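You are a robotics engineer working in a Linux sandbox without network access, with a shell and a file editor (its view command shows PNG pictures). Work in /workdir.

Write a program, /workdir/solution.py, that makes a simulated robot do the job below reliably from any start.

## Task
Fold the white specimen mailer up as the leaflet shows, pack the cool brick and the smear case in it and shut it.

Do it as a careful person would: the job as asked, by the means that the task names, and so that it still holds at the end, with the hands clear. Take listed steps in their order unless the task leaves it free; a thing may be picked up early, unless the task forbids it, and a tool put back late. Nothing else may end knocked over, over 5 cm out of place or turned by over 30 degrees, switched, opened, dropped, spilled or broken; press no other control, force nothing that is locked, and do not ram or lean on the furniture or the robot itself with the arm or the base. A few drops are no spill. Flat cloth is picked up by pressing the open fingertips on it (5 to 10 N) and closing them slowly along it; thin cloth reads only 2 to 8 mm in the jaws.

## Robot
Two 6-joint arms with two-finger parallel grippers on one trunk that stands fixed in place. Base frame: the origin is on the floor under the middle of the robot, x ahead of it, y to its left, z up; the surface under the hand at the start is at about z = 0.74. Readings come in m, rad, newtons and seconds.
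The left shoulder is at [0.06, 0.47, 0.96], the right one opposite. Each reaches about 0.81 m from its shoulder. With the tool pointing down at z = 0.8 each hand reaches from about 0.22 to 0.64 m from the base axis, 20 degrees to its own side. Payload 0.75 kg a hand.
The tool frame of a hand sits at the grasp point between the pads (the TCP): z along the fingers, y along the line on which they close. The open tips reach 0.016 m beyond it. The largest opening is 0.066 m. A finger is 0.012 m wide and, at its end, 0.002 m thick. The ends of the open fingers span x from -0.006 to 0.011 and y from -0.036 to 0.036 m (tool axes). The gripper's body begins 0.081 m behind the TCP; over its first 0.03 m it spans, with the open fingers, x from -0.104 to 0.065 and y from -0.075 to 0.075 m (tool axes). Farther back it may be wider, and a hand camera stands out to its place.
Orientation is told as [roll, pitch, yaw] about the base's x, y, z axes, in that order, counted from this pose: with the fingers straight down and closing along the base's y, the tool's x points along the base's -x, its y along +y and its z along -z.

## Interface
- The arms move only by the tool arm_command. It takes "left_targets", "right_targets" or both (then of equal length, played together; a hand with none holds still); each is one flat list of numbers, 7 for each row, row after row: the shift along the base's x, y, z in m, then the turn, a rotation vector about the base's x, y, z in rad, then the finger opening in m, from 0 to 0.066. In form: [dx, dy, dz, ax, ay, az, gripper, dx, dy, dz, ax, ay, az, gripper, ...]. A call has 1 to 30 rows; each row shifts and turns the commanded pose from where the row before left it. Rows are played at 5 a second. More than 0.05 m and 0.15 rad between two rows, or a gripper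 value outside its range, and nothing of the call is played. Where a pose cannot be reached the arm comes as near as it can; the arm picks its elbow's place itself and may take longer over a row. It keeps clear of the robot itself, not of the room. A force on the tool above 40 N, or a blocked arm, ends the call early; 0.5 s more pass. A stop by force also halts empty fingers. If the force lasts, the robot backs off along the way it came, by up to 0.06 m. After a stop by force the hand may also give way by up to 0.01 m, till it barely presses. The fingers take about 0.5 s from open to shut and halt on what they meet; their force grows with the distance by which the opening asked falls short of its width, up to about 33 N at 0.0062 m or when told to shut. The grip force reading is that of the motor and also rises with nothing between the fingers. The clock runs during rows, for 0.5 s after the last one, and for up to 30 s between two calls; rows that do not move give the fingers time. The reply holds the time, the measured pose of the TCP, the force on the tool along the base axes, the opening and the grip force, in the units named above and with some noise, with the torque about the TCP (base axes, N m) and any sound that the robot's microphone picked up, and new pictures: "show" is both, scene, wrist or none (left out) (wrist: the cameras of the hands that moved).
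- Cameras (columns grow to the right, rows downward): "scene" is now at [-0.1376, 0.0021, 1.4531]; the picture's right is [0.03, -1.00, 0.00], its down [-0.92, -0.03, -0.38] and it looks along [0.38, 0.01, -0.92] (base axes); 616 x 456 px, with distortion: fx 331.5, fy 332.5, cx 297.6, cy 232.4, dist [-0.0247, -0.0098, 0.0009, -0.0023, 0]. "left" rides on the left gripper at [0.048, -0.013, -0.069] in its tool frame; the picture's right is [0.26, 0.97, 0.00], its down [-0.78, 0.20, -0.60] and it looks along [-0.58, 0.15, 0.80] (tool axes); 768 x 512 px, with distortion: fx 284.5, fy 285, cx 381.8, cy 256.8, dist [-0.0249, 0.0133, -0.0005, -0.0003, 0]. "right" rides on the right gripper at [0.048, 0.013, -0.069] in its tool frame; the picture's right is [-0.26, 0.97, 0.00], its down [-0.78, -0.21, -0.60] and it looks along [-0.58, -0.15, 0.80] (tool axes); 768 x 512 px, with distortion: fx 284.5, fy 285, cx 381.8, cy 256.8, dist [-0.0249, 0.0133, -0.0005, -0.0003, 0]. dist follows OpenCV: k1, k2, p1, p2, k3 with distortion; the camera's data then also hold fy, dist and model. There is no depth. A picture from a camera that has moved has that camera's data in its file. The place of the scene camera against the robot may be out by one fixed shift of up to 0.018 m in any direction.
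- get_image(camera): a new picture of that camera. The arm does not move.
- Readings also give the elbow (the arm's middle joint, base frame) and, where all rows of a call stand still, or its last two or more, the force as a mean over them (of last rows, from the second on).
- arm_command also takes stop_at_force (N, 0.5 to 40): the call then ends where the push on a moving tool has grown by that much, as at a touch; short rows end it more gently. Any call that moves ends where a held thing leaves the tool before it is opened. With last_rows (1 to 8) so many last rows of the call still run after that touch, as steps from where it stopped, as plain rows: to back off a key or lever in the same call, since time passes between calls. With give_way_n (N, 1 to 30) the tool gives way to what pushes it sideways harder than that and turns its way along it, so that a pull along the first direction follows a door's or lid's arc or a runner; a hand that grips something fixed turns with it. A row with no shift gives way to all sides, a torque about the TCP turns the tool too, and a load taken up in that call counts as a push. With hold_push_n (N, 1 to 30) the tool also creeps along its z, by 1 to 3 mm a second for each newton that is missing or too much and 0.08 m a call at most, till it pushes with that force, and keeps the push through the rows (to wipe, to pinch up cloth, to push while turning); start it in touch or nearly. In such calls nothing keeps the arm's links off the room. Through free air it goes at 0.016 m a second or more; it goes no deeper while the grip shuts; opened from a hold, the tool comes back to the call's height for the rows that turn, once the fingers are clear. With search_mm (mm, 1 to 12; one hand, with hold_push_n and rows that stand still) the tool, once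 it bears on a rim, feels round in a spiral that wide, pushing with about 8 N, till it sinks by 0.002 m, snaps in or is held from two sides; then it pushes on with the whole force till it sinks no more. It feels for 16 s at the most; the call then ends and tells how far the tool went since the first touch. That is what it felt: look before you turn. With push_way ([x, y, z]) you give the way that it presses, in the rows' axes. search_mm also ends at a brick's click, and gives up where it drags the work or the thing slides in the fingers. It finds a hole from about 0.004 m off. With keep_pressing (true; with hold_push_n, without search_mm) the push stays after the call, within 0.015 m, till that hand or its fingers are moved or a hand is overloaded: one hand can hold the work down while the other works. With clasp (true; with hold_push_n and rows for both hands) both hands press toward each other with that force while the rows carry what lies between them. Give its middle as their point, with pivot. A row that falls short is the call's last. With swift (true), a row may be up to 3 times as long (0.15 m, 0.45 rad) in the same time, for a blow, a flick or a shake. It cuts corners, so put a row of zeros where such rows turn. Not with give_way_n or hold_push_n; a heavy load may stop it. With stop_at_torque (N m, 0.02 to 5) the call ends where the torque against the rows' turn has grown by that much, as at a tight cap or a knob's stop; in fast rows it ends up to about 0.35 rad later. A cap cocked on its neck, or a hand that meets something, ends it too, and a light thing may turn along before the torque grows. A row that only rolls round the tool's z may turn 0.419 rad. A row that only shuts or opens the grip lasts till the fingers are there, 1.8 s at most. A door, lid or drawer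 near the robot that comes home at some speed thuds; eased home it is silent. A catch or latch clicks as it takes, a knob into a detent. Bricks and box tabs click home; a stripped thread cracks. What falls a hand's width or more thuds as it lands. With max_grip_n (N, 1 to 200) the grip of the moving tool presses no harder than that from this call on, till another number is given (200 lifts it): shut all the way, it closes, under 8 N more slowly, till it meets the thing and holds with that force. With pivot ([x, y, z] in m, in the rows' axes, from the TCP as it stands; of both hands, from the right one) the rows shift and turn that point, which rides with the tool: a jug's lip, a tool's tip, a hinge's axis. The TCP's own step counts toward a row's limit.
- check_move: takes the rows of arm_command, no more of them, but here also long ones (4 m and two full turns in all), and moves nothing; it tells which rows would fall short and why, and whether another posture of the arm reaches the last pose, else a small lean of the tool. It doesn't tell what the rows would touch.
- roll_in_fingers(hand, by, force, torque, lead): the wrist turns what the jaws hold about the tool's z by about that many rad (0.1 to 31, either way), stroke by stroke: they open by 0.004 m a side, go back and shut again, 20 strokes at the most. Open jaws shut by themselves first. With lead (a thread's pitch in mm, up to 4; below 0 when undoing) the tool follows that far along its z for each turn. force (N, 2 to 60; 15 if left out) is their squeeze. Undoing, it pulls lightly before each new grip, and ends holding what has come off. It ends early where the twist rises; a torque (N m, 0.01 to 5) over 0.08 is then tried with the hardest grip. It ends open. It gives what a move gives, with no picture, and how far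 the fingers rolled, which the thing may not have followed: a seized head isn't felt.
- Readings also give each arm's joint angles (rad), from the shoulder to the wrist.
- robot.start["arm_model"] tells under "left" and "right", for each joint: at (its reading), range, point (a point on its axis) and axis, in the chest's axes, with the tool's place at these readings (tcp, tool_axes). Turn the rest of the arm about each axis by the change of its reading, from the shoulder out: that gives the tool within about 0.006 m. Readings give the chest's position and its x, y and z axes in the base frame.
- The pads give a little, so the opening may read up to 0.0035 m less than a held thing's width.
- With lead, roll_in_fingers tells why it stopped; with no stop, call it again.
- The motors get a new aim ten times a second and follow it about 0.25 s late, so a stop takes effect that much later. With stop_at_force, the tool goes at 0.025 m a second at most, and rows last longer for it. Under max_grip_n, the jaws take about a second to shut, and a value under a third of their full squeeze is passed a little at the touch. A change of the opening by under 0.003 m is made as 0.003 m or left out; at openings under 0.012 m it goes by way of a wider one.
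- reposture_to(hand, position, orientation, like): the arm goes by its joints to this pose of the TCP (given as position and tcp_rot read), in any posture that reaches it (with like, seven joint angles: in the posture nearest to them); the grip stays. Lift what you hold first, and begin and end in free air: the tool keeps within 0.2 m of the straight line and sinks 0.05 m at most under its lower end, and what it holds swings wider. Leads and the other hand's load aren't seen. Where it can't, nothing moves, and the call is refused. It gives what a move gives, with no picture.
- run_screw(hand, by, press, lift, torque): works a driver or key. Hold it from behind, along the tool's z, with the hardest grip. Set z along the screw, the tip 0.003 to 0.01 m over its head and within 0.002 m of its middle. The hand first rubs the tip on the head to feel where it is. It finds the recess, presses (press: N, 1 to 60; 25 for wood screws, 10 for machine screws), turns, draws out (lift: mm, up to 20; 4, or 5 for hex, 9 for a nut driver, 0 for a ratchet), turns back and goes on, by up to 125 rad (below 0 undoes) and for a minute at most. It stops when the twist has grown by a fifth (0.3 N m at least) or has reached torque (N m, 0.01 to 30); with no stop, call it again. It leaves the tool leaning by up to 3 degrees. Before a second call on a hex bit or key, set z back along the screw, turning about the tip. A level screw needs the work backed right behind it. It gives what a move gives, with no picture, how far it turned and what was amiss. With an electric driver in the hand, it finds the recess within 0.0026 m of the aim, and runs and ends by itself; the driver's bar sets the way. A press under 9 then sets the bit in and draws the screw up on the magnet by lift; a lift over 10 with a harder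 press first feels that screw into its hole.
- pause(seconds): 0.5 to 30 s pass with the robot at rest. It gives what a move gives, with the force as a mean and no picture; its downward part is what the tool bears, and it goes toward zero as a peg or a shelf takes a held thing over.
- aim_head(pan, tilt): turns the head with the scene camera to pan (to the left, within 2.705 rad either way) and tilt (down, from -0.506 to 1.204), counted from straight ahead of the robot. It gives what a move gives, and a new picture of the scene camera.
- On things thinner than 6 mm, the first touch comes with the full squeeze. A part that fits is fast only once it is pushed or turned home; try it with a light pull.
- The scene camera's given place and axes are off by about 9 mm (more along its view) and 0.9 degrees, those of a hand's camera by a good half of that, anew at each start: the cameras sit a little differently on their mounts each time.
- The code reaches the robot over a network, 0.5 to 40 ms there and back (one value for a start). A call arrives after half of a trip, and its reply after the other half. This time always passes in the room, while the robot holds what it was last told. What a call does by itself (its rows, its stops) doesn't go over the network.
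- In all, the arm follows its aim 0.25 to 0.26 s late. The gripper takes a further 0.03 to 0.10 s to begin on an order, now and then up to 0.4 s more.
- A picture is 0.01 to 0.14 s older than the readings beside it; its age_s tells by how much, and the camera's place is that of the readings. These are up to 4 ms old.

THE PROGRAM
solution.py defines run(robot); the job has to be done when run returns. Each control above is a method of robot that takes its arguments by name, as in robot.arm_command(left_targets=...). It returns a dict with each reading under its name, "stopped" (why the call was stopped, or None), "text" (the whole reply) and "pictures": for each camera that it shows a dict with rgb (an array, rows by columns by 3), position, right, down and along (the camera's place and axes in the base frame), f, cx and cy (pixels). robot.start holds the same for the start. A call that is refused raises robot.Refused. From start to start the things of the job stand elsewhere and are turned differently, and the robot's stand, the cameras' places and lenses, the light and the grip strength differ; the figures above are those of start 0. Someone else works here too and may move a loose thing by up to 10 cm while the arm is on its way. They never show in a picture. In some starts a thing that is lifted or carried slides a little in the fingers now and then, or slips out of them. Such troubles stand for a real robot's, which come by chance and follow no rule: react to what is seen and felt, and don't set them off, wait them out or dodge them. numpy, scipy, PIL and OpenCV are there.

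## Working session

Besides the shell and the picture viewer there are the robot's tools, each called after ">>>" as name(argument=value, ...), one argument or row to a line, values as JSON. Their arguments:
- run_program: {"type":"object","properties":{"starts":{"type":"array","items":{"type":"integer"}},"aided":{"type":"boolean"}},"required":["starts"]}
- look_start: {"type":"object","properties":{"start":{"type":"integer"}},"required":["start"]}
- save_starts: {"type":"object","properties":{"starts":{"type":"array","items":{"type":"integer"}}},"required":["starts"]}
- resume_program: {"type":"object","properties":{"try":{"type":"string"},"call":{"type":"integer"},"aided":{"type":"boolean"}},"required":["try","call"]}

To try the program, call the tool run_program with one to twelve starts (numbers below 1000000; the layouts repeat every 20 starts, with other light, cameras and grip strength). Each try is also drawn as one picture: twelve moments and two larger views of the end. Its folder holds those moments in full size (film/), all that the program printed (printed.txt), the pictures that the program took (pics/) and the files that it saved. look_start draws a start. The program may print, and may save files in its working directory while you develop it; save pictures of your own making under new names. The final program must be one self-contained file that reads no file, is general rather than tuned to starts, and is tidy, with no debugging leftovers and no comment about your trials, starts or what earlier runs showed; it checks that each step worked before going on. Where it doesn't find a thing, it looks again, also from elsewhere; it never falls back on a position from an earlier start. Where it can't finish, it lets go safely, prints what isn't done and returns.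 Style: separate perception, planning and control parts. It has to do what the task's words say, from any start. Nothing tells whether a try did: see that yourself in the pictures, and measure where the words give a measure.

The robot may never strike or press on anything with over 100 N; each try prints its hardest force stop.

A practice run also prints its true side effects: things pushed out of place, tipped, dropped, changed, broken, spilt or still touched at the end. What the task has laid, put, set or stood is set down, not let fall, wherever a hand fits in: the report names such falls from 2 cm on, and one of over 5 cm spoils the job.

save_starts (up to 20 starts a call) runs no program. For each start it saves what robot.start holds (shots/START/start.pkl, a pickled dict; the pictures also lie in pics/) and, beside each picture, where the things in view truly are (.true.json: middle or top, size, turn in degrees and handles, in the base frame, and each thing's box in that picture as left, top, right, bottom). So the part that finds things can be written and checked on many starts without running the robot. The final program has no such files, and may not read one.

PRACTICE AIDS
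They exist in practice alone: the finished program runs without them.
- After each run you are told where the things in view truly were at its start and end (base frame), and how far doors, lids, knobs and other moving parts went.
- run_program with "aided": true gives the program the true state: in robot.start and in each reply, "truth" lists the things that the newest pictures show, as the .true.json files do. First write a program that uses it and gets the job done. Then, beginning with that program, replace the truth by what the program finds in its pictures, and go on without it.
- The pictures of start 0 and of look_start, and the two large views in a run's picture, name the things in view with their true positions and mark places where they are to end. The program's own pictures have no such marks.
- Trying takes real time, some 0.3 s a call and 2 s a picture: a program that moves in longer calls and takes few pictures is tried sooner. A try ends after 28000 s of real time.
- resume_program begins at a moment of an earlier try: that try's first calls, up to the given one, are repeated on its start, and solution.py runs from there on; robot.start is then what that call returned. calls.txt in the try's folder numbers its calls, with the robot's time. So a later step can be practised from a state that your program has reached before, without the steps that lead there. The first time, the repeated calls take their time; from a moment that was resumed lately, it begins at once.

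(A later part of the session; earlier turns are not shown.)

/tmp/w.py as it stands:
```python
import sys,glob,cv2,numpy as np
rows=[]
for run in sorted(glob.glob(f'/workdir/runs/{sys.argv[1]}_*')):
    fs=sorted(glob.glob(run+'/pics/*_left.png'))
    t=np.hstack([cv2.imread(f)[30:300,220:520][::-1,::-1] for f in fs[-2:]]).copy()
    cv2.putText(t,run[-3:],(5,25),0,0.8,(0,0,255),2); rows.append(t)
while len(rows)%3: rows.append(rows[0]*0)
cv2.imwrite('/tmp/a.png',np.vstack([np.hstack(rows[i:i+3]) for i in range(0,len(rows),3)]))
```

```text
truly, at the end (base frame, m): white specimen mailer middle [0.397, -0.006, 0.741], turned -90.0 degrees; white specimen mailer right wall top middle [0.397, -0.101, 0.799], turned to 91.4 degrees (shut 90.0, open 0.0); white specimen mailer left wall top middle [0.396, 0.089, 0.799], turned to 91.9 degrees (shut 90.0, open 0.0); white specimen mailer right outer wall middle [0.397, -0.105, 0.771], turned to 89.5 degrees (shut 90.0, open 0.0); white specimen mailer left front ear middle [0.364, 0.089, 0.77], turned to 89.5 degrees (shut 90.0, open 0.0); white specimen mailer left outer wall middle [0.396, 0.092, 0.771], turned to 89.5 degrees (shut 90.0, open 0.0); white specimen mailer right inner wall middle [0.397, -0.098, 0.771], turned to 87.9 degrees (shut 90.0, open 0.0); white specimen mailer right lid wing middle [0.397, -0.092, 0.776], turned to 93.1 degrees (shut 90.0, open 0.0); white specimen mailer left inner wall middle [0.396, 0.085, 0.771], turned to 87.4 degrees (shut 90.0, open 0.0); white specimen mailer left lid wing middle [0.397, 0.081, 0.776], turned to 90.7 degrees (shut 90.0, open 0.0)
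truly, parts that move: white specimen mailer left wall top turns from 90 (shut) to 0 (open) degrees: 0 at the start, -0.4 to 100.4 on the way, 91.9 at the end; white specimen mailer left inner wall turns from 90 (shut) to 0 (open) degrees: 0 at the start, 0 to 109 on the way, 87.4 at the end; white specimen mailer left outer wall turns from 90 (shut) to 0 (open) degrees: -0 at the start, -3.2 to 90.5 on the way, 89.5 at the end; white specimen mailer left back ear turns from 90 (shut) to 0 (open) degrees: 0 at the start, -72.2 to 154.2 on the way, 89.5 at the end; white specimen mailer left front ear turns from 90 (shut) to 0 (open) degrees: -0 at the start, -27 to 153.4 on the way, 89.5 at the end; white specimen mailer left lid wing turns from 90 (shut) to 0 (open) degrees: 0 at the start, 0 to 156.4 on the way, 90.7 at the end; white specimen mailer back wall turns from 90 (shut) to 0 (open) degrees: -0 at the start, -0 to 91.3 on the way, 91.3 at the end; white specimen mailer right inner wall turns from 90 (shut) to 0 (open) degrees: 0 at the start, -0.1 to 110 on the way, 87.9 at the end
The mailer is folded, packed and shut.

start 808: the program ran to its end; ended at 1507 s after 641 calls; force stops 0; side effects: none; picture: runs/147_start808/film.png
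truly, at the start (base frame, m): white specimen mailer middle [0.27, -0.028, 0.741], turned -74.0 degrees; cool brick middle [0.23, 0.35, 0.748], turned -82.0 degrees; white specimen mailer inside top [0.274, -0.026, 0.743], turned -74.0 degrees; smear case middle [0.459, -0.21, 0.748], turned -139.0 degrees; white specimen mailer left back ear middle [0.317, 0.111, 0.741], turned to 0.0 degrees (shut 90.0, open 0.0); white specimen mailer left lid wing middle [0.403, 0.124, 0.741], turned to 0.0 degrees (shut 90.0, open 0.0); white specimen mailer left wall top middle [0.225, 0.126, 0.741], turned to 0.0 degrees (shut 90.0, open 0.0); white specimen mailer left inner wall middle [0.217, 0.157, 0.741], turned to 0.0 degrees (shut 90.0, open 0.0); white specimen mailer left outer wall middle [0.234, 0.095, 0.741], turned to -0.0 degrees (shut 90.0, open 0.0); white specimen mailer right outer wall middle [0.305, -0.15, 0.741], turned to -0.0 degrees (shut 90.0, open 0.0); white specimen mailer back wall middle [0.352, -0.004, 0.741], turned to -0.0 degrees (shut 90.0, open 0.0); white specimen mailer front wall middle [0.188, -0.051, 0.741], turned to 0.0 degrees (shut 90.0, open 0.0); white specimen mailer lid middle [0.433, 0.019, 0.741], turned to -0.0 degrees (shut 90.0, open 0.0); white specimen mailer right front ear middle [0.222, -0.166, 0.741], turned to -0.0 degrees (shut 90.0, open 0.0); white specimen mailer right wall top middle [0.314, -0.181, 0.741], turned to 0.0 degrees (shut 90.0, open 0.0); white specimen mailer right back ear middle [0.384, -0.119, 0.741], turned to 0.0 degrees (shut 90.0, open 0.0)
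truly, at the end (base frame, m): white specimen mailer middle [0.393, -0.003, 0.741], turned -91.0 degrees; white specimen mailer left wall top middle [0.394, 0.092, 0.799], turned to 92.6 degrees (shut 90.0, open 0.0); white specimen mailer right wall top middle [0.391, -0.098, 0.799], turned to 92.2 degrees (shut 90.0, open 0.0); white specimen mailer left front ear middle [0.362, 0.093, 0.769], turned to 89.5 degrees (shut 90.0, open 0.0); white specimen mailer left outer wall middle [0.394, 0.096, 0.771], turned to 89.5 degrees (shut 90.0, open 0.0); white specimen mailer right outer wall middle [0.391, -0.102, 0.771], turned to 89.5 degrees (shut 90.0, open 0.0); white specimen mailer left inner wall middle [0.394, 0.088, 0.771], turned to 86.7 degrees (shut 90.0, open 0.0); white specimen mailer left lid wing middle [0.394, 0.083, 0.776], turned to 92.9 degrees (shut 90.0, open 0.0); white specimen mailer right inner wall middle [0.392, -0.094, 0.771], turned to 87.1 degrees (shut 90.0, open 0.0); white specimen mailer right lid wing middle [0.392, -0.089, 0.776], turned to 92.0 degrees (shut 90.0, open 0.0)
truly, parts that move: white specimen mailer left back ear turns from 90 (shut) to 0 (open) degrees: 0 at the start, -52 to 151.6 on the way, 89.5 at the end; white specimen mailer left lid wing turns from 90 (shut) to 0 (open) degrees: 0 at the start, -0.1 to 159.8 on the way, 92.9 at the end; white specimen mailer left wall top turns from 90 (shut) to 0 (open) degrees: 0 at the start, -0.4 to 100.4 on the way, 92.6 at the end; white specimen mailer left inner wall turns from 90 (shut) to 0 (open) degrees: 0 at the start, 0 to 107.1 on the way, 86.7 at the end; white specimen mailer left outer wall turns from 90 (shut) to 0 (open) degrees: -0 at the start,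 -3.9 to 90.4 on the way, 89.5 at the end; white specimen mailer right outer wall turns from 90 (shut) to 0 (open) degrees: -0 at the start, -0 to 90.5 on the way, 89.5 at the end; white specimen mailer back wall turns from 90 (shut) to 0 (open) degrees: -0 at the start, -0 to 91.3 on the way, 91.1 at the end; white specimen mailer front wall turns from 90 (shut) to 0 (open) degrees: 0 at the start, 0 to 148.8 on the way, 89.3 at the end
The mailer is folded, packed and shut.

start 809: the program ran to its end; ended at 1459 s after 612 calls; force stops 0; side effects: none; picture: runs/147_start809/film.png
truly, at the start (base frame, m): white specimen mailer middle [0.309, 0.097, 0.741], turned -86.0 degrees; cool brick middle [0.395, 0.396, 0.748], turned 88.0 degrees; white specimen mailer inside top [0.313, 0.097, 0.743], turned -86.0 degrees; smear case middle [0.449, -0.25, 0.748], turned -138.0 degrees; white specimen mailer right wall top middle [0.32, -0.062, 0.741], turned to 0.0 degrees (shut 90.0, open 0.0); white specimen mailer right outer wall middle [0.318, -0.03, 0.741], turned to -0.0 degrees (shut 90.0, open 0.0); white specimen mailer right inner wall middle [0.323, -0.094, 0.741], turned to 0.0 degrees (shut 90.0, open 0.0); white specimen mailer right front ear middle [0.234, -0.028, 0.741], turned to -0.0 degrees (shut 90.0, open 0.0); white specimen mailer right back ear middle [0.402, -0.017, 0.741], turned to 0.0 degrees (shut 90.0, open 0.0); white specimen mailer left back ear middle [0.385, 0.222, 0.741], turned to 0.0 degrees (shut 90.0, open 0.0); white specimen mailer front wall middle [0.224, 0.091, 0.741], turned to 0.0 degrees (shut 90.0, open 0.0); white specimen mailer left inner wall middle [0.296, 0.288, 0.741], turned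 to 0.0 degrees (shut 90.0, open 0.0); white specimen mailer left wall top middle [0.298, 0.257, 0.741], turned to 0.0 degrees (shut 90.0, open 0.0); white specimen mailer left lid wing middle [0.472, 0.217, 0.741], turned to 0.0 degrees (shut 90.0, open 0.0); white specimen mailer left outer wall middle [0.301, 0.224, 0.741], turned to -0.0 degrees (shut 90.0, open 0.0); white specimen mailer back wall middle [0.395, 0.103, 0.741], turned to -0.0 degrees (shut 90.0, open 0.0)
truly, at the end (base frame, m): white specimen mailer middle [0.401, 0.0, 0.741], turned -91.0 degrees; white specimen mailer right wall top middle [0.399, -0.095, 0.799], turned to 91.3 degrees (shut 90.0, open 0.0); white specimen mailer left wall top middle [0.403, 0.095, 0.799], turned to 92.1 degrees (shut 90.0, open 0.0); white specimen mailer left front ear middle [0.371, 0.096, 0.77], turned to 89.5 degrees (shut 90.0, open 0.0); white specimen mailer right outer wall middle [0.399, -0.099, 0.771], turned to 89.5 degrees (shut 90.0, open 0.0); white specimen mailer left outer wall middle [0.403, 0.098, 0.771], turned to 89.5 degrees (shut 90.0, open 0.0); white specimen mailer right inner wall middle [0.399, -0.092, 0.771], turned to 88.0 degrees (shut 90.0, open 0.0); white specimen mailer left inner wall middle [0.403, 0.091, 0.771], turned to 87.2 degrees (shut 90.0, open 0.0); white specimen mailer right lid wing middle [0.4, -0.086, 0.776], turned to 92.9 degrees (shut 90.0, open 0.0); white specimen mailer left lid wing middle [0.403, 0.085, 0.776], turned to 94.0 degrees (shut 90.0, open 0.0)
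truly, parts that move: white specimen mailer right wall top turns from 90 (shut) to 0 (open) degrees: 0 at the start, 0 to 100.2 on the way, 91.3 at the end; white specimen mailer right outer wall turns from 90 (shut) to 0 (open) degrees: -0 at the start, -0 to 90.6 on the way, 89.5 at the end; white specimen mailer right inner wall turns from 90 (shut) to 0 (open) degrees: 0 at the start, 0 to 109.7 on the way, 88 at the end; white specimen mailer right front ear turns from 90 (shut) to 0 (open) degrees: -0 at the start, -27.3 to 151.9 on the way, 89.5 at the end; white specimen mailer right back ear turns from 90 (shut) to 0 (open) degrees: 0 at the start, -49.8 to 153.7 on the way, 89.5 at the end; white specimen mailer left back ear turns from 90 (shut) to 0 (open) degrees: 0 at the start, -49.8 to 153.3 on the way, 89.5 at the end; white specimen mailer front wall turns from 90 (shut) to 0 (open) degrees: 0 at the start, 0 to 148.1 on the way, 89.1 at the end; white specimen mailer left inner wall turns from 90 (shut) to 0 (open) degrees: 0 at the start, 0 to 107 on the way, 87.2 at the end
The mailer is folded, packed and shut.

start 810: the program ran to its end; ended at 1490 s after 634 calls; force stops 0; side effects: none; picture: runs/147_start810/film.png
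truly, at the start (base frame, m): white specimen mailer middle [0.331, -0.074, 0.741], turned -68.0 degrees; cool brick middle [0.456, 0.178, 0.748], turned -4.0 degrees; white specimen mailer inside top [0.334, -0.073, 0.743], turned -68.0 degrees; smear case middle [0.233, -0.435, 0.748], turned -73.0 degrees; white specimen mailer left back ear middle [0.364, 0.068, 0.741], turned to 0.0 degrees (shut 90.0, open 0.0); white specimen mailer left outer wall middle [0.283, 0.044, 0.741], turned to -0.0 degrees (shut 90.0, open 0.0); white specimen mailer left wall top middle [0.271, 0.074, 0.741], turned to 0.0 degrees (shut 90.0, open 0.0); white specimen mailer left inner wall middle [0.259, 0.104, 0.741], turned to 0.0 degrees (shut 90.0, open 0.0); white specimen mailer left lid wing middle [0.448, 0.09, 0.741], turned to 0.0 degrees (shut 90.0, open 0.0); white specimen mailer back wall middle [0.41, -0.042, 0.741], turned to -0.0 degrees (shut 90.0, open 0.0); white specimen mailer left front ear middle [0.208, 0.005, 0.741], turned to -0.0 degrees (shut 90.0, open 0.0); white specimen mailer lid middle [0.488, -0.011, 0.741], turned to -0.0 degrees (shut 90.0, open 0.0); white specimen mailer front wall middle [0.252, -0.106, 0.741], turned to 0.0 degrees (shut 90.0, open 0.0); white specimen mailer tuck flap middle [0.562, 0.019, 0.741], turned to -0.0 degrees (shut 90.0, open 0.0); white specimen mailer right back ear middle [0.454, -0.154, 0.741], turned to 0.0 degrees (shut 90.0, open 0.0); white specimen mailer right inner wall middle [0.402, -0.252, 0.741], turned to 0.0 degrees (shut 90.0, open 0.0)
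truly, at the end (base frame, m): white specimen mailer middle [0.393, -0.002, 0.741], turned -90.0 degrees; white specimen mailer right wall top middle [0.393, -0.097, 0.799], turned to 91.7 degrees (shut 90.0, open 0.0); white specimen mailer left wall top middle [0.392, 0.093, 0.799], turned to 91.8 degrees (shut 90.0, open 0.0); white specimen mailer left front ear middle [0.36, 0.093, 0.77], turned to 89.5 degrees (shut 90.0, open 0.0); white specimen mailer right outer wall middle [0.393, -0.1, 0.771], turned to 89.5 degrees (shut 90.0, open 0.0); white specimen mailer left outer wall middle [0.392, 0.097, 0.771], turned to 89.5 degrees (shut 90.0, open 0.0); white specimen mailer right inner wall middle [0.393, -0.093, 0.771], turned to 87.6 degrees (shut 90.0, open 0.0); white specimen mailer left inner wall middle [0.392, 0.089, 0.771], turned to 87.5 degrees (shut 90.0, open 0.0); white specimen mailer right lid wing middle [0.393, -0.088, 0.776], turned to 93.2 degrees (shut 90.0, open 0.0); white specimen mailer left lid wing middle [0.393, 0.084, 0.776], turned to 92.5 degrees (shut 90.0, open 0.0)
truly, parts that move: white specimen mailer left back ear turns from 90 (shut) to 0 (open) degrees: 0 at the start, -56.1 to 152.6 on the way, 89.5 at the end; white specimen mailer left outer wall turns from 90 (shut) to 0 (open) degrees: -0 at the start, -3.7 to 90.5 on the way, 89.5 at the end; white specimen mailer left wall top turns from 90 (shut) to 0 (open) degrees: 0 at the start, -0.3 to 100.5 on the way, 91.8 at the end; white specimen mailer left inner wall turns from 90 (shut) to 0 (open) degrees: 0 at the start, 0 to 110.2 on the way, 87.5 at the end; white specimen mailer left lid wing turns from 90 (shut) to 0 (open) degrees: 0 at the start, 0 to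 156.6 on the way, 92.5 at the end; white specimen mailer back wall turns from 90 (shut) to 0 (open) degrees: -0 at the start, -0 to 91.3 on the way, 91.3 at the end; white specimen mailer left front ear turns from 90 (shut) to 0 (open) degrees: -0 at the start, -26.6 to 150.1 on the way, 89.5 at the end; white specimen mailer lid turns from 90 (shut) to 0 (open) degrees: -0 at the start, -57.4 to 91.1 on the way, 91.1 at the end
Setback while trying to set the cool brick aside: the cool brick is not in the jaws
The mailer is folded, packed and shut.

start 811: the program ran to its end; ended at 1424 s after 600 calls; force stops 0; side effects: none; picture: runs/147_start811/film.png
truly, at the start (base frame, m): white specimen mailer middle [0.356, -0.022, 0.741], turned -120.0 degrees; cool brick middle [0.508, 0.377, 0.748], turned -9.0 degrees; white specimen mailer inside top [0.36, -0.024, 0.743], turned -120.0 degrees; smear case middle [0.465, -0.331, 0.748], turned -63.0 degrees; white specimen mailer left front ear middle [0.344, 0.124, 0.741], turned to -0.0 degrees (shut 90.0, open 0.0); white specimen mailer left outer wall middle [0.42, 0.088, 0.741], turned to -0.0 degrees (shut 90.0, open 0.0); white specimen mailer front wall middle [0.282, 0.021, 0.741], turned to 0.0 degrees (shut 90.0, open 0.0); white specimen mailer left wall top middle [0.436, 0.116, 0.741], turned to 0.0 degrees (shut 90.0, open 0.0); white specimen mailer left inner wall middle [0.452, 0.143, 0.741], turned to 0.0 degrees (shut 90.0, open 0.0); white specimen mailer right outer wall middle [0.292, -0.132, 0.741], turned to -0.0 degrees (shut 90.0, open 0.0); white specimen mailer right wall top middle [0.276, -0.16, 0.741], turned to 0.0 degrees (shut 90.0, open 0.0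); white specimen mailer right back ear middle [0.369, -0.168, 0.741], turned to 0.0 degrees (shut 90.0, open 0.0); white specimen mailer right inner wall middle [0.26, -0.188, 0.741], turned to 0.0 degrees (shut 90.0, open 0.0); white specimen mailer left back ear middle [0.489, 0.039, 0.741], turned to 0.0 degrees (shut 90.0, open 0.0); white specimen mailer right front ear middle [0.223, -0.084, 0.741], turned to -0.0 degrees (shut 90.0, open 0.0); white specimen mailer back wall middle [0.43, -0.065, 0.741], turned to -0.0 degrees (shut 90.0, open 0.0)
truly, at the end (base frame, m): white specimen mailer middle [0.389, 0.002, 0.741], turned -91.0 degrees; white specimen mailer right wall top middle [0.387, -0.093, 0.799], turned to 92.0 degrees (shut 90.0, open 0.0); white specimen mailer left wall top middle [0.39, 0.097, 0.799], turned to 91.6 degrees (shut 90.0, open 0.0); white specimen mailer left front ear middle [0.358, 0.097, 0.77], turned to 89.5 degrees (shut 90.0, open 0.0); white specimen mailer right outer wall middle [0.387, -0.097, 0.771], turned to 89.5 degrees (shut 90.0, open 0.0); white specimen mailer left outer wall middle [0.39, 0.1, 0.771], turned to 89.5 degrees (shut 90.0, open 0.0); white specimen mailer right inner wall middle [0.387, -0.089, 0.771], turned to 87.3 degrees (shut 90.0, open 0.0); white specimen mailer right lid wing middle [0.388, -0.084, 0.776], turned to 91.7 degrees (shut 90.0, open 0.0); white specimen mailer left inner wall middle [0.39, 0.093, 0.771], turned to 87.7 degrees (shut 90.0, open 0.0); white specimen mailer left lid wing middle [0.39, 0.088, 0.776], turned to 92.6 degrees (shut 90.0, open 0.0)
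truly, parts that move: white specimen mailer left front ear turns from 90 (shut) to 0 (open) degrees: -0 at the start, -30.9 to 151.7 on the way, 89.5 at the end; white specimen mailer left outer wall turns from 90 (shut) to 0 (open) degrees: -0 at the start, -2.1 to 90.5 on the way, 89.5 at the end; white specimen mailer front wall turns from 90 (shut) to 0 (open) degrees: 0 at the start, 0 to 149.5 on the way, 89.2 at the end; white specimen mailer left wall top turns from 90 (shut) to 0 (open) degrees: 0 at the start, -0.4 to 100.5 on the way, 91.6 at the end; white specimen mailer left inner wall turns from 90 (shut) to 0 (open) degrees: 0 at the start, 0 to 108.8 on the way, 87.7 at the end; white specimen mailer right outer wall turns from 90 (shut) to 0 (open) degrees: -0 at the start, -0 to 90.6 on the way, 89.5 at the end; white specimen mailer right wall top turns from 90 (shut) to 0 (open) degrees: 0 at the start, 0 to 100.2 on the way, 92 at the end; white specimen mailer right back ear turns from 90 (shut) to 0 (open) degrees: 0 at the start, -56 to 154.3 on the way, 89.5 at the end
The mailer is folded, packed and shut.
```

```bash
cd /workdir && python3 /tmp/w.py 147
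```

```text
(no output)
```

View /tmp/a.png

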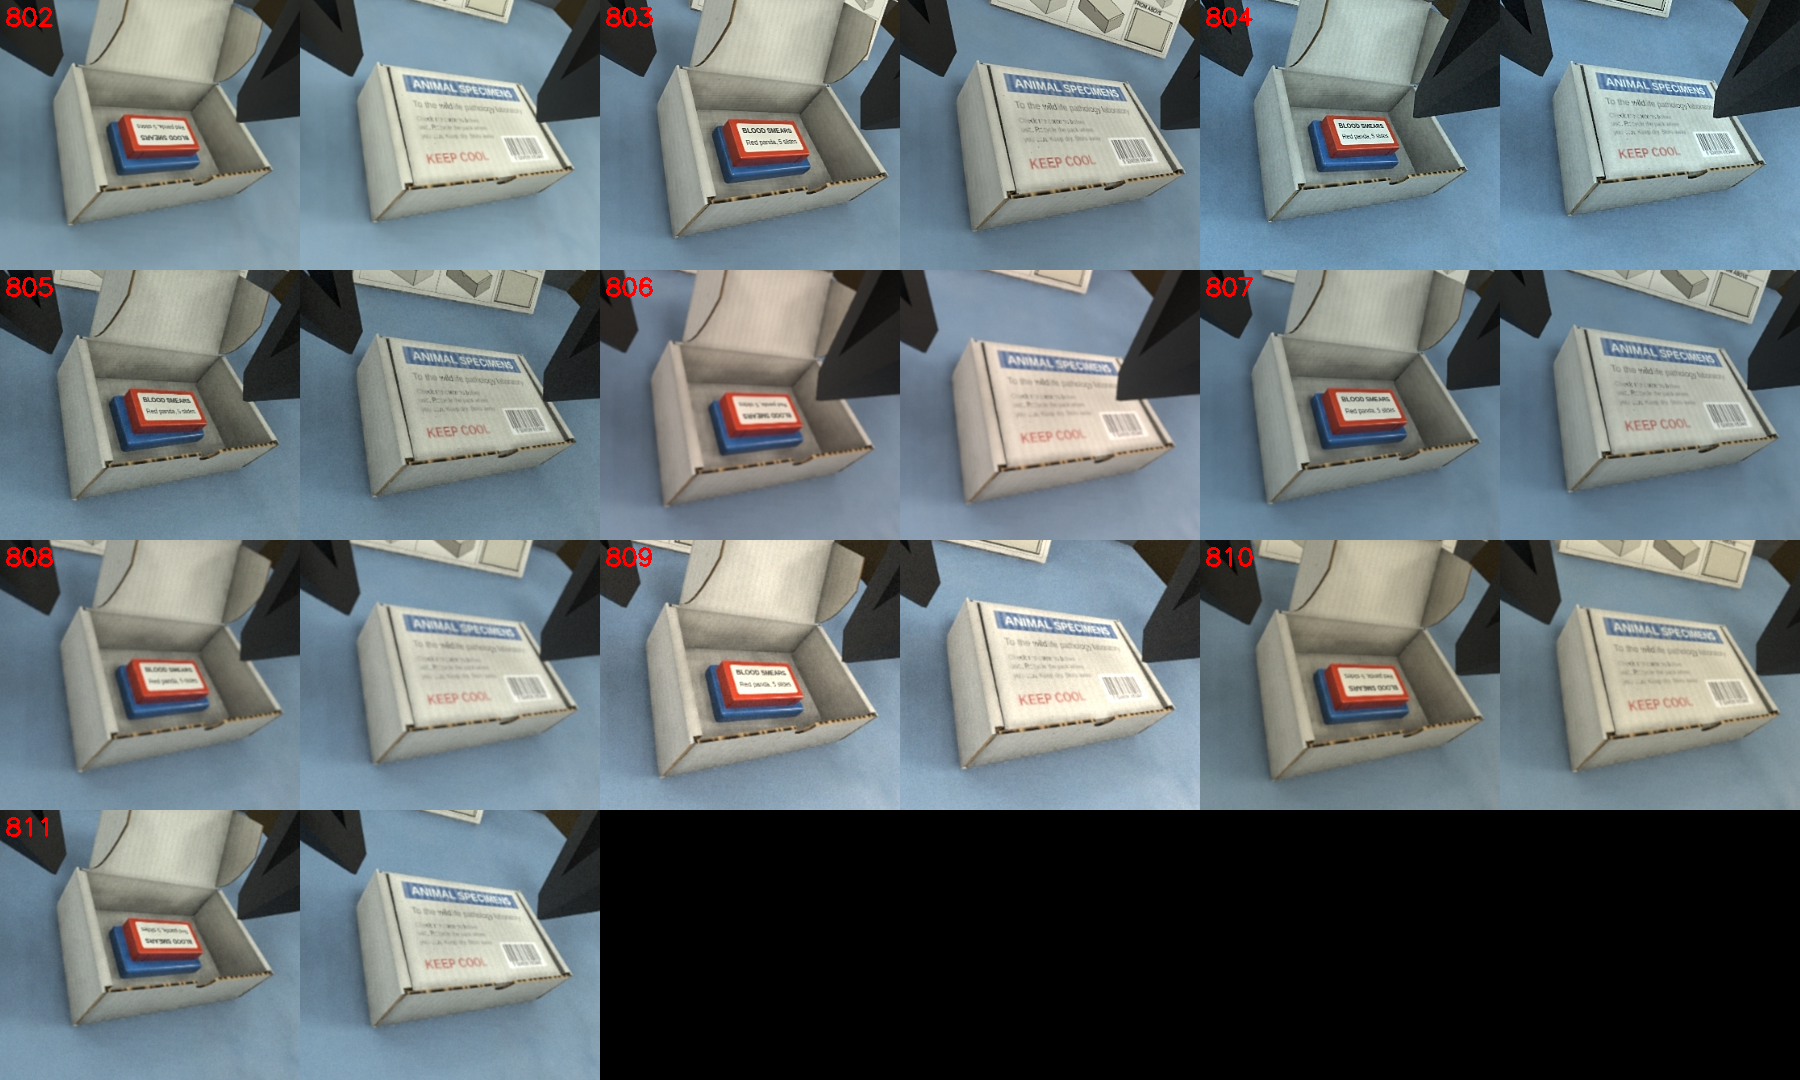

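>>> run_program(
  starts=[812,813,814,815,816,817,818,819,820,821],
)

```text
start 812: the program ran to its end; ended at 1406 s after 594 calls; force stops 0; side effects: none; picture: runs/148_start812/film.png
truly, at the start (base frame, m): white specimen mailer middle [0.336, 0.004, 0.741], turned -88.0 degrees; cool brick middle [0.305, 0.377, 0.748], turned -115.0 degrees; white specimen mailer inside top [0.34, 0.004, 0.743], turned -88.0 degrees; smear case middle [0.434, -0.285, 0.748], turned 118.0 degrees; white specimen mailer left inner wall middle [0.328, 0.195, 0.741], turned to 0.0 degrees (shut 90.0, open 0.0); white specimen mailer left wall top middle [0.329, 0.164, 0.741], turned to 0.0 degrees (shut 90.0, open 0.0); white specimen mailer left back ear middle [0.415, 0.127, 0.741], turned to 0.0 degrees (shut 90.0, open 0.0); white specimen mailer left outer wall middle [0.331, 0.131, 0.741], turned to -0.0 degrees (shut 90.0, open 0.0); white specimen mailer right wall top middle [0.342, -0.156, 0.741], turned to 0.0 degrees (shut 90.0, open 0.0); white specimen mailer right outer wall middle [0.341, -0.123, 0.741], turned to -0.0 degrees (shut 90.0, open 0.0); white specimen mailer right inner wall middle [0.344, -0.188, 0.741], turned to 0.0 degrees (shut 90.0, open 0.0); white specimen mailer left lid wing middle [0.502, 0.119, 0.741], turned to 0.0 degrees (shut 90.0, open 0.0); white specimen mailer right front ear middle [0.257, -0.119, 0.741], turned to -0.0 degrees (shut 90.0, open 0.0); white specimen mailer right back ear middle [0.425, -0.112, 0.741], turned to 0.0 degrees (shut 90.0, open 0.0); white specimen mailer left front ear middle [0.247, 0.12, 0.741], turned to -0.0 degrees (shut 90.0, open 0.0); white specimen mailer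 back wall middle [0.421, 0.007, 0.741], turned to -0.0 degrees (shut 90.0, open 0.0)
truly, at the end (base frame, m): white specimen mailer middle [0.394, -0.003, 0.741], turned -91.0 degrees; white specimen mailer right wall top middle [0.392, -0.098, 0.799], turned to 90.7 degrees (shut 90.0, open 0.0); white specimen mailer left wall top middle [0.395, 0.092, 0.799], turned to 91.7 degrees (shut 90.0, open 0.0); white specimen mailer right outer wall middle [0.392, -0.101, 0.771], turned to 89.5 degrees (shut 90.0, open 0.0); white specimen mailer left front ear middle [0.363, 0.093, 0.77], turned to 89.5 degrees (shut 90.0, open 0.0); white specimen mailer right inner wall middle [0.392, -0.094, 0.771], turned to 88.6 degrees (shut 90.0, open 0.0); white specimen mailer right lid wing middle [0.392, -0.089, 0.776], turned to 93.4 degrees (shut 90.0, open 0.0); white specimen mailer left outer wall middle [0.395, 0.096, 0.771], turned to 89.5 degrees (shut 90.0, open 0.0); white specimen mailer left inner wall middle [0.395, 0.089, 0.771], turned to 87.6 degrees (shut 90.0, open 0.0); white specimen mailer left lid wing middle [0.395, 0.083, 0.776], turned to 92.4 degrees (shut 90.0, open 0.0)
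truly, parts that move: white specimen mailer left inner wall turns from 90 (shut) to 0 (open) degrees: 0 at the start, 0 to 110.1 on the way, 87.6 at the end; white specimen mailer left wall top turns from 90 (shut) to 0 (open) degrees: 0 at the start, -0.4 to 100.5 on the way, 91.7 at the end; white specimen mailer left back ear turns from 90 (shut) to 0 (open) degrees: 0 at the start, -56.3 to 154.3 on the way, 89.5 at the end; white specimen mailer left outer wall turns from 90 (shut) to 0 (open) degrees: -0 at the start, -3.5 to 90.5 on the way, 89.5 at the end; white specimen mailer right wall top turns from 90 (shut) to 0 (open) degrees: 0 at the start, 0 to 98.2 on the way, 90.7 at the end; white specimen mailer right outer wall turns from 90 (shut) to 0 (open) degrees: -0 at the start, -0 to 90.5 on the way, 89.5 at the end; white specimen mailer right inner wall turns from 90 (shut) to 0 (open) degrees: 0 at the start, 0 to 110.1 on the way, 88.6 at the end; white specimen mailer left lid wing turns from 90 (shut) to 0 (open) degrees: 0 at the start, 0 to 156.6 on the way, 92.4 at the end
The mailer is folded, packed and shut.

start 813: the program ran to its end; ended at 1490 s after 624 calls; force stops 0; side effects: none; picture: runs/148_start813/film.png
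truly, at the start (base frame, m): white specimen mailer middle [0.358, 0.034, 0.741], turned -66.0 degrees; cool brick middle [0.367, 0.351, 0.748], turned 105.0 degrees; white specimen mailer inside top [0.361, 0.036, 0.743], turned -66.0 degrees; smear case middle [0.52, -0.235, 0.748], turned 52.0 degrees; white specimen mailer right front ear middle [0.329, -0.11, 0.741], turned to -0.0 degrees (shut 90.0, open 0.0); white specimen mailer left back ear middle [0.386, 0.178, 0.741], turned to 0.0 degrees (shut 90.0, open 0.0); white specimen mailer left wall top middle [0.293, 0.18, 0.741], turned to 0.0 degrees (shut 90.0, open 0.0); white specimen mailer right outer wall middle [0.409, -0.083, 0.741], turned to -0.0 degrees (shut 90.0, open 0.0); white specimen mailer left outer wall middle [0.306, 0.151, 0.741], turned to -0.0 degrees (shut 90.0, open 0.0); white specimen mailer right wall top middle [0.422, -0.112, 0.741], turned to 0.0 degrees (shut 90.0, open 0.0); white specimen mailer left inner wall middle [0.28, 0.209, 0.741], turned to 0.0 degrees (shut 90.0, open 0.0); white specimen mailer right inner wall middle [0.435, -0.141, 0.741], turned to 0.0 degrees (shut 90.0, open 0.0); white specimen mailer left lid wing middle [0.47, 0.202, 0.741], turned to 0.0 degrees (shut 90.0, open 0.0); white specimen mailer front wall middle [0.28, 0.0, 0.741], turned to 0.0 degrees (shut 90.0, open 0.0); white specimen mailer back wall middle [0.436, 0.069, 0.741], turned to -0.0 degrees (shut 90.0, open 0.0); white specimen mailer left front ear middle [0.232, 0.11, 0.741], turned to -0.0 degrees (shut 90.0, open 0.0)
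truly, at the end (base frame, m): white specimen mailer middle [0.393, 0.002, 0.741], turned -90.0 degrees; white specimen mailer left wall top middle [0.393, 0.098, 0.799], turned to 92.6 degrees (shut 90.0, open 0.0); white specimen mailer right wall top middle [0.393, -0.093, 0.799], turned to 92.2 degrees (shut 90.0, open 0.0); white specimen mailer left front ear middle [0.361, 0.097, 0.77], turned to 89.5 degrees (shut 90.0, open 0.0); white specimen mailer left outer wall middle [0.393, 0.101, 0.771], turned to 89.5 degrees (shut 90.0, open 0.0); white specimen mailer right outer wall middle [0.393, -0.096, 0.771], turned to 89.5 degrees (shut 90.0, open 0.0); white specimen mailer left inner wall middle [0.393, 0.094, 0.771], turned to 86.7 degrees (shut 90.0, open 0.0); white specimen mailer left lid wing middle [0.393, 0.088, 0.776], turned to 93.0 degrees (shut 90.0, open 0.0); white specimen mailer right inner wall middle [0.393, -0.089, 0.771], turned to 87.1 degrees (shut 90.0, open 0.0); white specimen mailer right lid wing middle [0.393, -0.084, 0.776], turned to 92.9 degrees (shut 90.0, open 0.0)
truly, parts that move: white specimen mailer right front ear turns from 90 (shut) to 0 (open) degrees: -0 at the start, -27.8 to 151.1 on the way, 89.5 at the end; white specimen mailer left back ear turns from 90 (shut) to 0 (open) degrees: 0 at the start, -64.4 to 154.2 on the way, 89.5 at the end; white specimen mailer left wall top turns from 90 (shut) to 0 (open) degrees: 0 at the start, -0.4 to 100.4 on the way, 92.6 at the end; white specimen mailer right outer wall turns from 90 (shut) to 0 (open) degrees: -0 at the start, -0 to 90.4 on the way, 89.5 at the end; white specimen mailer left outer wall turns from 90 (shut) to 0 (open) degrees: -0 at the start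, -3.3 to 90.5 on the way, 89.5 at the end; white specimen mailer right wall top turns from 90 (shut) to 0 (open) degrees: 0 at the start, 0 to 100.1 on the way, 92.2 at the end; white specimen mailer left inner wall turns from 90 (shut) to 0 (open) degrees: 0 at the start, 0 to 106.8 on the way, 86.7 at the end; white specimen mailer right inner wall turns from 90 (shut) to 0 (open) degrees: 0 at the start, 0 to 108.4 on the way, 87.1 at the end
The mailer is folded, packed and shut.

start 814: the program ran to its end; ended at 1455 s after 608 calls; force stops 0; side effects: none; picture: runs/148_start814/film.png
truly, at the start (base frame, m): white specimen mailer middle [0.302, 0.115, 0.741], turned -104.0 degrees; cool brick middle [0.361, 0.418, 0.748], turned -9.0 degrees; white specimen mailer inside top [0.306, 0.114, 0.743], turned -104.0 degrees; smear case middle [0.296, -0.358, 0.748], turned -58.0 degrees; white specimen mailer left outer wall middle [0.332, 0.239, 0.741], turned to -0.0 degrees (shut 90.0, open 0.0); white specimen mailer left wall top middle [0.339, 0.271, 0.741], turned to 0.0 degrees (shut 90.0, open 0.0); white specimen mailer right wall top middle [0.264, -0.04, 0.741], turned to 0.0 degrees (shut 90.0, open 0.0); white specimen mailer right outer wall middle [0.272, -0.009, 0.741], turned to -0.0 degrees (shut 90.0, open 0.0); white specimen mailer left back ear middle [0.412, 0.212, 0.741], turned to 0.0 degrees (shut 90.0, open 0.0); white specimen mailer right inner wall middle [0.257, -0.071, 0.741], turned to 0.0 degrees (shut 90.0, open 0.0); white specimen mailer left inner wall middle [0.347, 0.302, 0.741], turned to 0.0 degrees (shut 90.0, open 0.0); white specimen mailer right back ear middle [0.356, -0.021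, 0.741], turned to 0.0 degrees (shut 90.0, open 0.0); white specimen mailer left front ear middle [0.248, 0.251, 0.741], turned to -0.0 degrees (shut 90.0, open 0.0); white specimen mailer right front ear middle [0.192, 0.018, 0.741], turned to -0.0 degrees (shut 90.0, open 0.0); white specimen mailer back wall middle [0.385, 0.095, 0.741], turned to -0.0 degrees (shut 90.0, open 0.0); white specimen mailer left lid wing middle [0.493, 0.181, 0.741], turned to 0.0 degrees (shut 90.0, open 0.0)
truly, at the end (base frame, m): white specimen mailer middle [0.391, -0.001, 0.741], turned -90.0 degrees; white specimen mailer left wall top middle [0.39, 0.094, 0.799], turned to 91.1 degrees (shut 90.0, open 0.0); white specimen mailer right wall top middle [0.392, -0.096, 0.799], turned to 92.2 degrees (shut 90.0, open 0.0); white specimen mailer left front ear middle [0.358, 0.094, 0.769], turned to 89.5 degrees (shut 90.0, open 0.0); white specimen mailer left outer wall middle [0.39, 0.098, 0.771], turned to 89.5 degrees (shut 90.0, open 0.0); white specimen mailer right outer wall middle [0.392, -0.099, 0.771], turned to 89.5 degrees (shut 90.0, open 0.0); white specimen mailer left inner wall middle [0.39, 0.09, 0.771], turned to 88.2 degrees (shut 90.0, open 0.0); white specimen mailer right inner wall middle [0.392, -0.092, 0.771], turned to 87.1 degrees (shut 90.0, open 0.0); white specimen mailer left lid wing middle [0.391, 0.086, 0.776], turned to 90.5 degrees (shut 90.0, open 0.0); white specimen mailer right lid wing middle [0.392, -0.087, 0.776], turned to 91.9 degrees (shut 90.0, open 0.0)
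truly, parts that move: white specimen mailer left outer wall turns from 90 (shut) to 0 (open) degrees: -0 at the start, -2.4 to 90.5 on the way, 89.5 at the end; white specimen mailer left wall top turns from 90 (shut) to 0 (open) degrees: 0 at the start, -0.4 to 100.4 on the way, 91.1 at the end; white specimen mailer right wall top turns from 90 (shut) to 0 (open) degrees: 0 at the start, 0 to 100.3 on the way, 92.2 at the end; white specimen mailer right outer wall turns from 90 (shut) to 0 (open) degrees: -0 at the start, -0 to 90.5 on the way, 89.5 at the end; white specimen mailer left back ear turns from 90 (shut) to 0 (open) degrees: 0 at the start, -68.2 to 152.4 on the way, 89.5 at the end; white specimen mailer right inner wall turns from 90 (shut) to 0 (open) degrees: 0 at the start, -0.1 to 108.6 on the way, 87.1 at the end; white specimen mailer left inner wall turns from 90 (shut) to 0 (open) degrees: 0 at the start, 0 to 110.9 on the way, 88.2 at the end; white specimen mailer right back ear turns from 90 (shut) to 0 (open) degrees: 0 at the start, -68.2 to 151.8 on the way, 89.5 at the end
The mailer is folded, packed and shut.

start 815: the program ran to its end; ended at 1437 s after 612 calls; force stops 0; side effects: none; picture: runs/148_start815/film.png
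truly, at the start (base frame, m): white specimen mailer middle [0.341, -0.029, 0.741], turned -115.0 degrees; cool brick middle [0.514, 0.294, 0.748], turned -173.0 degrees; white specimen mailer inside top [0.344, -0.031, 0.743], turned -115.0 degrees; smear case middle [0.393, -0.319, 0.748], turned 136.0 degrees; white specimen mailer left front ear middle [0.316, 0.115, 0.741], turned to -0.0 degrees (shut 90.0, open 0.0); white specimen mailer right back ear middle [0.365, -0.174, 0.741], turned to 0.0 degrees (shut 90.0, open 0.0); white specimen mailer left wall top middle [0.409, 0.115, 0.741], turned to 0.0 degrees (shut 90.0, open 0.0); white specimen mailer left outer wall middle [0.395, 0.086, 0.741], turned to -0.0 degrees (shut 90.0, open 0.0); white specimen mailer left inner wall middle [0.423, 0.144, 0.741], turned to 0.0 degrees (shut 90.0, open 0.0); white specimen mailer right lid wing middle [0.448, -0.2, 0.741], turned to 0.0 degrees (shut 90.0, open 0.0); white specimen mailer right outer wall middle [0.286, -0.145, 0.741], turned to -0.0 degrees (shut 90.0, open 0.0); white specimen mailer right wall top middle [0.272, -0.174, 0.741], turned to 0.0 degrees (shut 90.0, open 0.0); white specimen mailer right inner wall middle [0.258, -0.202, 0.741], turned to 0.0 degrees (shut 90.0, open 0.0); white specimen mailer back wall middle [0.418, -0.066, 0.741], turned to -0.0 degrees (shut 90.0, open 0.0); white specimen mailer front wall middle [0.264, 0.007, 0.741], turned to 0.0 degrees (shut 90.0, open 0.0); white specimen mailer lid middle [0.494, -0.102, 0.741], turned to -0.0 degrees (shut 90.0, open 0.0)
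truly, at the end (base frame, m): white specimen mailer middle [0.398, -0.001, 0.741], turned -92.0 degrees; white specimen mailer right wall top middle [0.395, -0.096, 0.799], turned to 91.4 degrees (shut 90.0, open 0.0); white specimen mailer left wall top middle [0.401, 0.094, 0.799], turned to 91.8 degrees (shut 90.0, open 0.0); white specimen mailer left front ear middle [0.37, 0.095, 0.77], turned to 89.5 degrees (shut 90.0, open 0.0); white specimen mailer right outer wall middle [0.395, -0.099, 0.771], turned to 89.5 degrees (shut 90.0, open 0.0); white specimen mailer left outer wall middle [0.402, 0.098, 0.771], turned to 89.5 degrees (shut 90.0, open 0.0); white specimen mailer right inner wall middle [0.395, -0.092, 0.771], turned to 87.9 degrees (shut 90.0, open 0.0); white specimen mailer left inner wall middle [0.401, 0.091, 0.771], turned to 87.5 degrees (shut 90.0, open 0.0); white specimen mailer right lid wing middle [0.396, -0.087, 0.776], turned to 91.3 degrees (shut 90.0, open 0.0); white specimen mailer left lid wing middle [0.402, 0.085, 0.776], turned to 93.3 degrees (shut 90.0, open 0.0)
truly, parts that move: white specimen mailer left front ear turns from 90 (shut) to 0 (open) degrees: -0 at the start, -27.6 to 150.8 on the way, 89.5 at the end; white specimen mailer right back ear turns from 90 (shut) to 0 (open) degrees: 0 at the start, -55.7 to 154.7 on the way, 89.5 at the end; white specimen mailer left wall top turns from 90 (shut) to 0 (open) degrees: 0 at the start, -0.3 to 100.4 on the way, 91.8 at the end; white specimen mailer left outer wall turns from 90 (shut) to 0 (open) degrees: -0 at the start, -2.1 to 90.5 on the way, 89.5 at the end; white specimen mailer left inner wall turns from 90 (shut) to 0 (open) degrees: 0 at the start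, 0 to 100.6 on the way, 87.5 at the end; white specimen mailer right lid wing turns from 90 (shut) to 0 (open) degrees: 0 at the start, -5.2 to 155.1 on the way, 91.3 at the end; white specimen mailer right outer wall turns from 90 (shut) to 0 (open) degrees: -0 at the start, -0 to 90.5 on the way, 89.5 at the end; white specimen mailer right wall top turns from 90 (shut) to 0 (open) degrees: 0 at the start, 0 to 100.1 on the way, 91.4 at the end
The mailer is folded, packed and shut.

start 816: the program ran to its end; ended at 1575 s after 659 calls; force stops 1, the hardest at 40 N; side effects: none; picture: runs/148_start816/film.png
truly, at the start (base frame, m): white specimen mailer middle [0.357, -0.166, 0.741], turned -99.0 degrees; cool brick middle [0.434, 0.214, 0.748], turned -1.0 degrees; white specimen mailer inside top [0.361, -0.166, 0.743], turned -99.0 degrees; smear case middle [0.419, -0.454, 0.748], turned 25.0 degrees; white specimen mailer right outer wall middle [0.338, -0.292, 0.741], turned to -0.0 degrees (shut 90.0, open 0.0); white specimen mailer right wall top middle [0.333, -0.324, 0.741], turned to 0.0 degrees (shut 90.0, open 0.0); white specimen mailer right back ear middle [0.422, -0.297, 0.741], turned to 0.0 degrees (shut 90.0, open 0.0); white specimen mailer right inner wall middle [0.328, -0.355, 0.741], turned to 0.0 degrees (shut 90.0, open 0.0); white specimen mailer right front ear middle [0.256, -0.271, 0.741], turned to -0.0 degrees (shut 90.0, open 0.0); white specimen mailer left front ear middle [0.292, -0.034, 0.741], turned to -0.0 degrees (shut 90.0, open 0.0); white specimen mailer left inner wall middle [0.386, 0.024, 0.741], turned to 0.0 degrees (shut 90.0, open 0.0); white specimen mailer left wall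 top middle [0.381, -0.008, 0.741], turned to 0.0 degrees (shut 90.0, open 0.0); white specimen mailer right lid wing middle [0.509, -0.298, 0.741], turned to 0.0 degrees (shut 90.0, open 0.0); white specimen mailer back wall middle [0.442, -0.178, 0.741], turned to -0.0 degrees (shut 90.0, open 0.0); white specimen mailer left outer wall middle [0.376, -0.04, 0.741], turned to -0.0 degrees (shut 90.0, open 0.0); white specimen mailer front wall middle [0.273, -0.153, 0.741], turned to 0.0 degrees (shut 90.0, open 0.0)
truly, at the end (base frame, m): white specimen mailer middle [0.393, 0.003, 0.741], turned -90.0 degrees; white specimen mailer left wall top middle [0.393, 0.099, 0.799], turned to 91.6 degrees (shut 90.0, open 0.0); white specimen mailer right wall top middle [0.394, -0.092, 0.799], turned to 92.1 degrees (shut 90.0, open 0.0); white specimen mailer left front ear middle [0.361, 0.099, 0.77], turned to 89.5 degrees (shut 90.0, open 0.0); white specimen mailer left outer wall middle [0.393, 0.102, 0.771], turned to 89.5 degrees (shut 90.0, open 0.0); white specimen mailer left inner wall middle [0.393, 0.095, 0.771], turned to 87.7 degrees (shut 90.0, open 0.0); white specimen mailer left lid wing middle [0.394, 0.089, 0.776], turned to 93.3 degrees (shut 90.0, open 0.0); white specimen mailer right outer wall middle [0.394, -0.095, 0.771], turned to 89.5 degrees (shut 90.0, open 0.0); white specimen mailer right inner wall middle [0.394, -0.088, 0.771], turned to 87.1 degrees (shut 90.0, open 0.0); white specimen mailer right lid wing middle [0.394, -0.084, 0.776], turned to 89.5 degrees (shut 90.0, open 0.0)
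truly, parts that move: white specimen mailer right outer wall turns from 90 (shut) to 0 (open) degrees: -0 at the start, -0 to 90.5 on the way, 89.5 at the end; white specimen mailer right wall top turns from 90 (shut) to 0 (open) degrees: 0 at the start, 0 to 100.3 on the way, 92.1 at the end; white specimen mailer right back ear turns from 90 (shut) to 0 (open) degrees: 0 at the start, -65.6 to 155.4 on the way, 89.5 at the end; white specimen mailer right inner wall turns from 90 (shut) to 0 (open) degrees: 0 at the start, -1.2 to 109.6 on the way, 87.1 at the end; white specimen mailer right front ear turns from 90 (shut) to 0 (open) degrees: -0 at the start, -24.6 to 149.7 on the way, 89.5 at the end; white specimen mailer left front ear turns from 90 (shut) to 0 (open) degrees: -0 at the start, -24.6 to 153.3 on the way, 89.5 at the end; white specimen mailer left inner wall turns from 90 (shut) to 0 (open) degrees: 0 at the start, 0 to 106.9 on the way, 87.7 at the end; white specimen mailer left wall top turns from 90 (shut) to 0 (open) degrees: 0 at the start, -0.4 to 99.2 on the way, 91.6 at the end
Setback while trying to shut the lid: stopped in row 5 (left hand): the force on the tool passed its limit at 40 N (the readings are from after the stop)
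The mailer is folded, packed and shut.

start 817: the program ran to its end; ended at 1423 s after 602 calls; force stops 0; side effects: none; picture: runs/148_start817/film.png
truly, at the start (base frame, m): white specimen mailer middle [0.294, -0.061, 0.741], turned -69.0 degrees; cool brick middle [0.379, 0.278, 0.748], turned -39.0 degrees; white specimen mailer inside top [0.298, -0.06, 0.743], turned -69.0 degrees; smear case middle [0.309, -0.39, 0.748], turned -35.0 degrees; white specimen mailer right inner wall middle [0.362, -0.24, 0.741], turned to 0.0 degrees (shut 90.0, open 0.0); white specimen mailer right wall top middle [0.35, -0.211, 0.741], turned to 0.0 degrees (shut 90.0, open 0.0); white specimen mailer right outer wall middle [0.339, -0.18, 0.741], turned to -0.0 degrees (shut 90.0, open 0.0); white specimen mailer right front ear middle [0.258, -0.203, 0.741], turned to -0.0 degrees (shut 90.0, open 0.0); white specimen mailer right back ear middle [0.415, -0.143, 0.741], turned to 0.0 degrees (shut 90.0, open 0.0); white specimen mailer left back ear middle [0.33, 0.081, 0.741], turned to 0.0 degrees (shut 90.0, open 0.0); white specimen mailer left lid wing middle [0.415, 0.1, 0.741], turned to 0.0 degrees (shut 90.0, open 0.0); white specimen mailer left outer wall middle [0.249, 0.058, 0.741], turned to -0.0 degrees (shut 90.0, open 0.0); white specimen mailer left wall top middle [0.237, 0.088, 0.741], turned to 0.0 degrees (shut 90.0, open 0.0); white specimen mailer left inner wall middle [0.226, 0.118, 0.741], turned to 0.0 degrees (shut 90.0, open 0.0); white specimen mailer right lid wing middle [0.492, -0.102, 0.741], turned to 0.0 degrees (shut 90.0, open 0.0); white specimen mailer back wall middle [0.374, -0.031, 0.741],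 turned to -0.0 degrees (shut 90.0, open 0.0)
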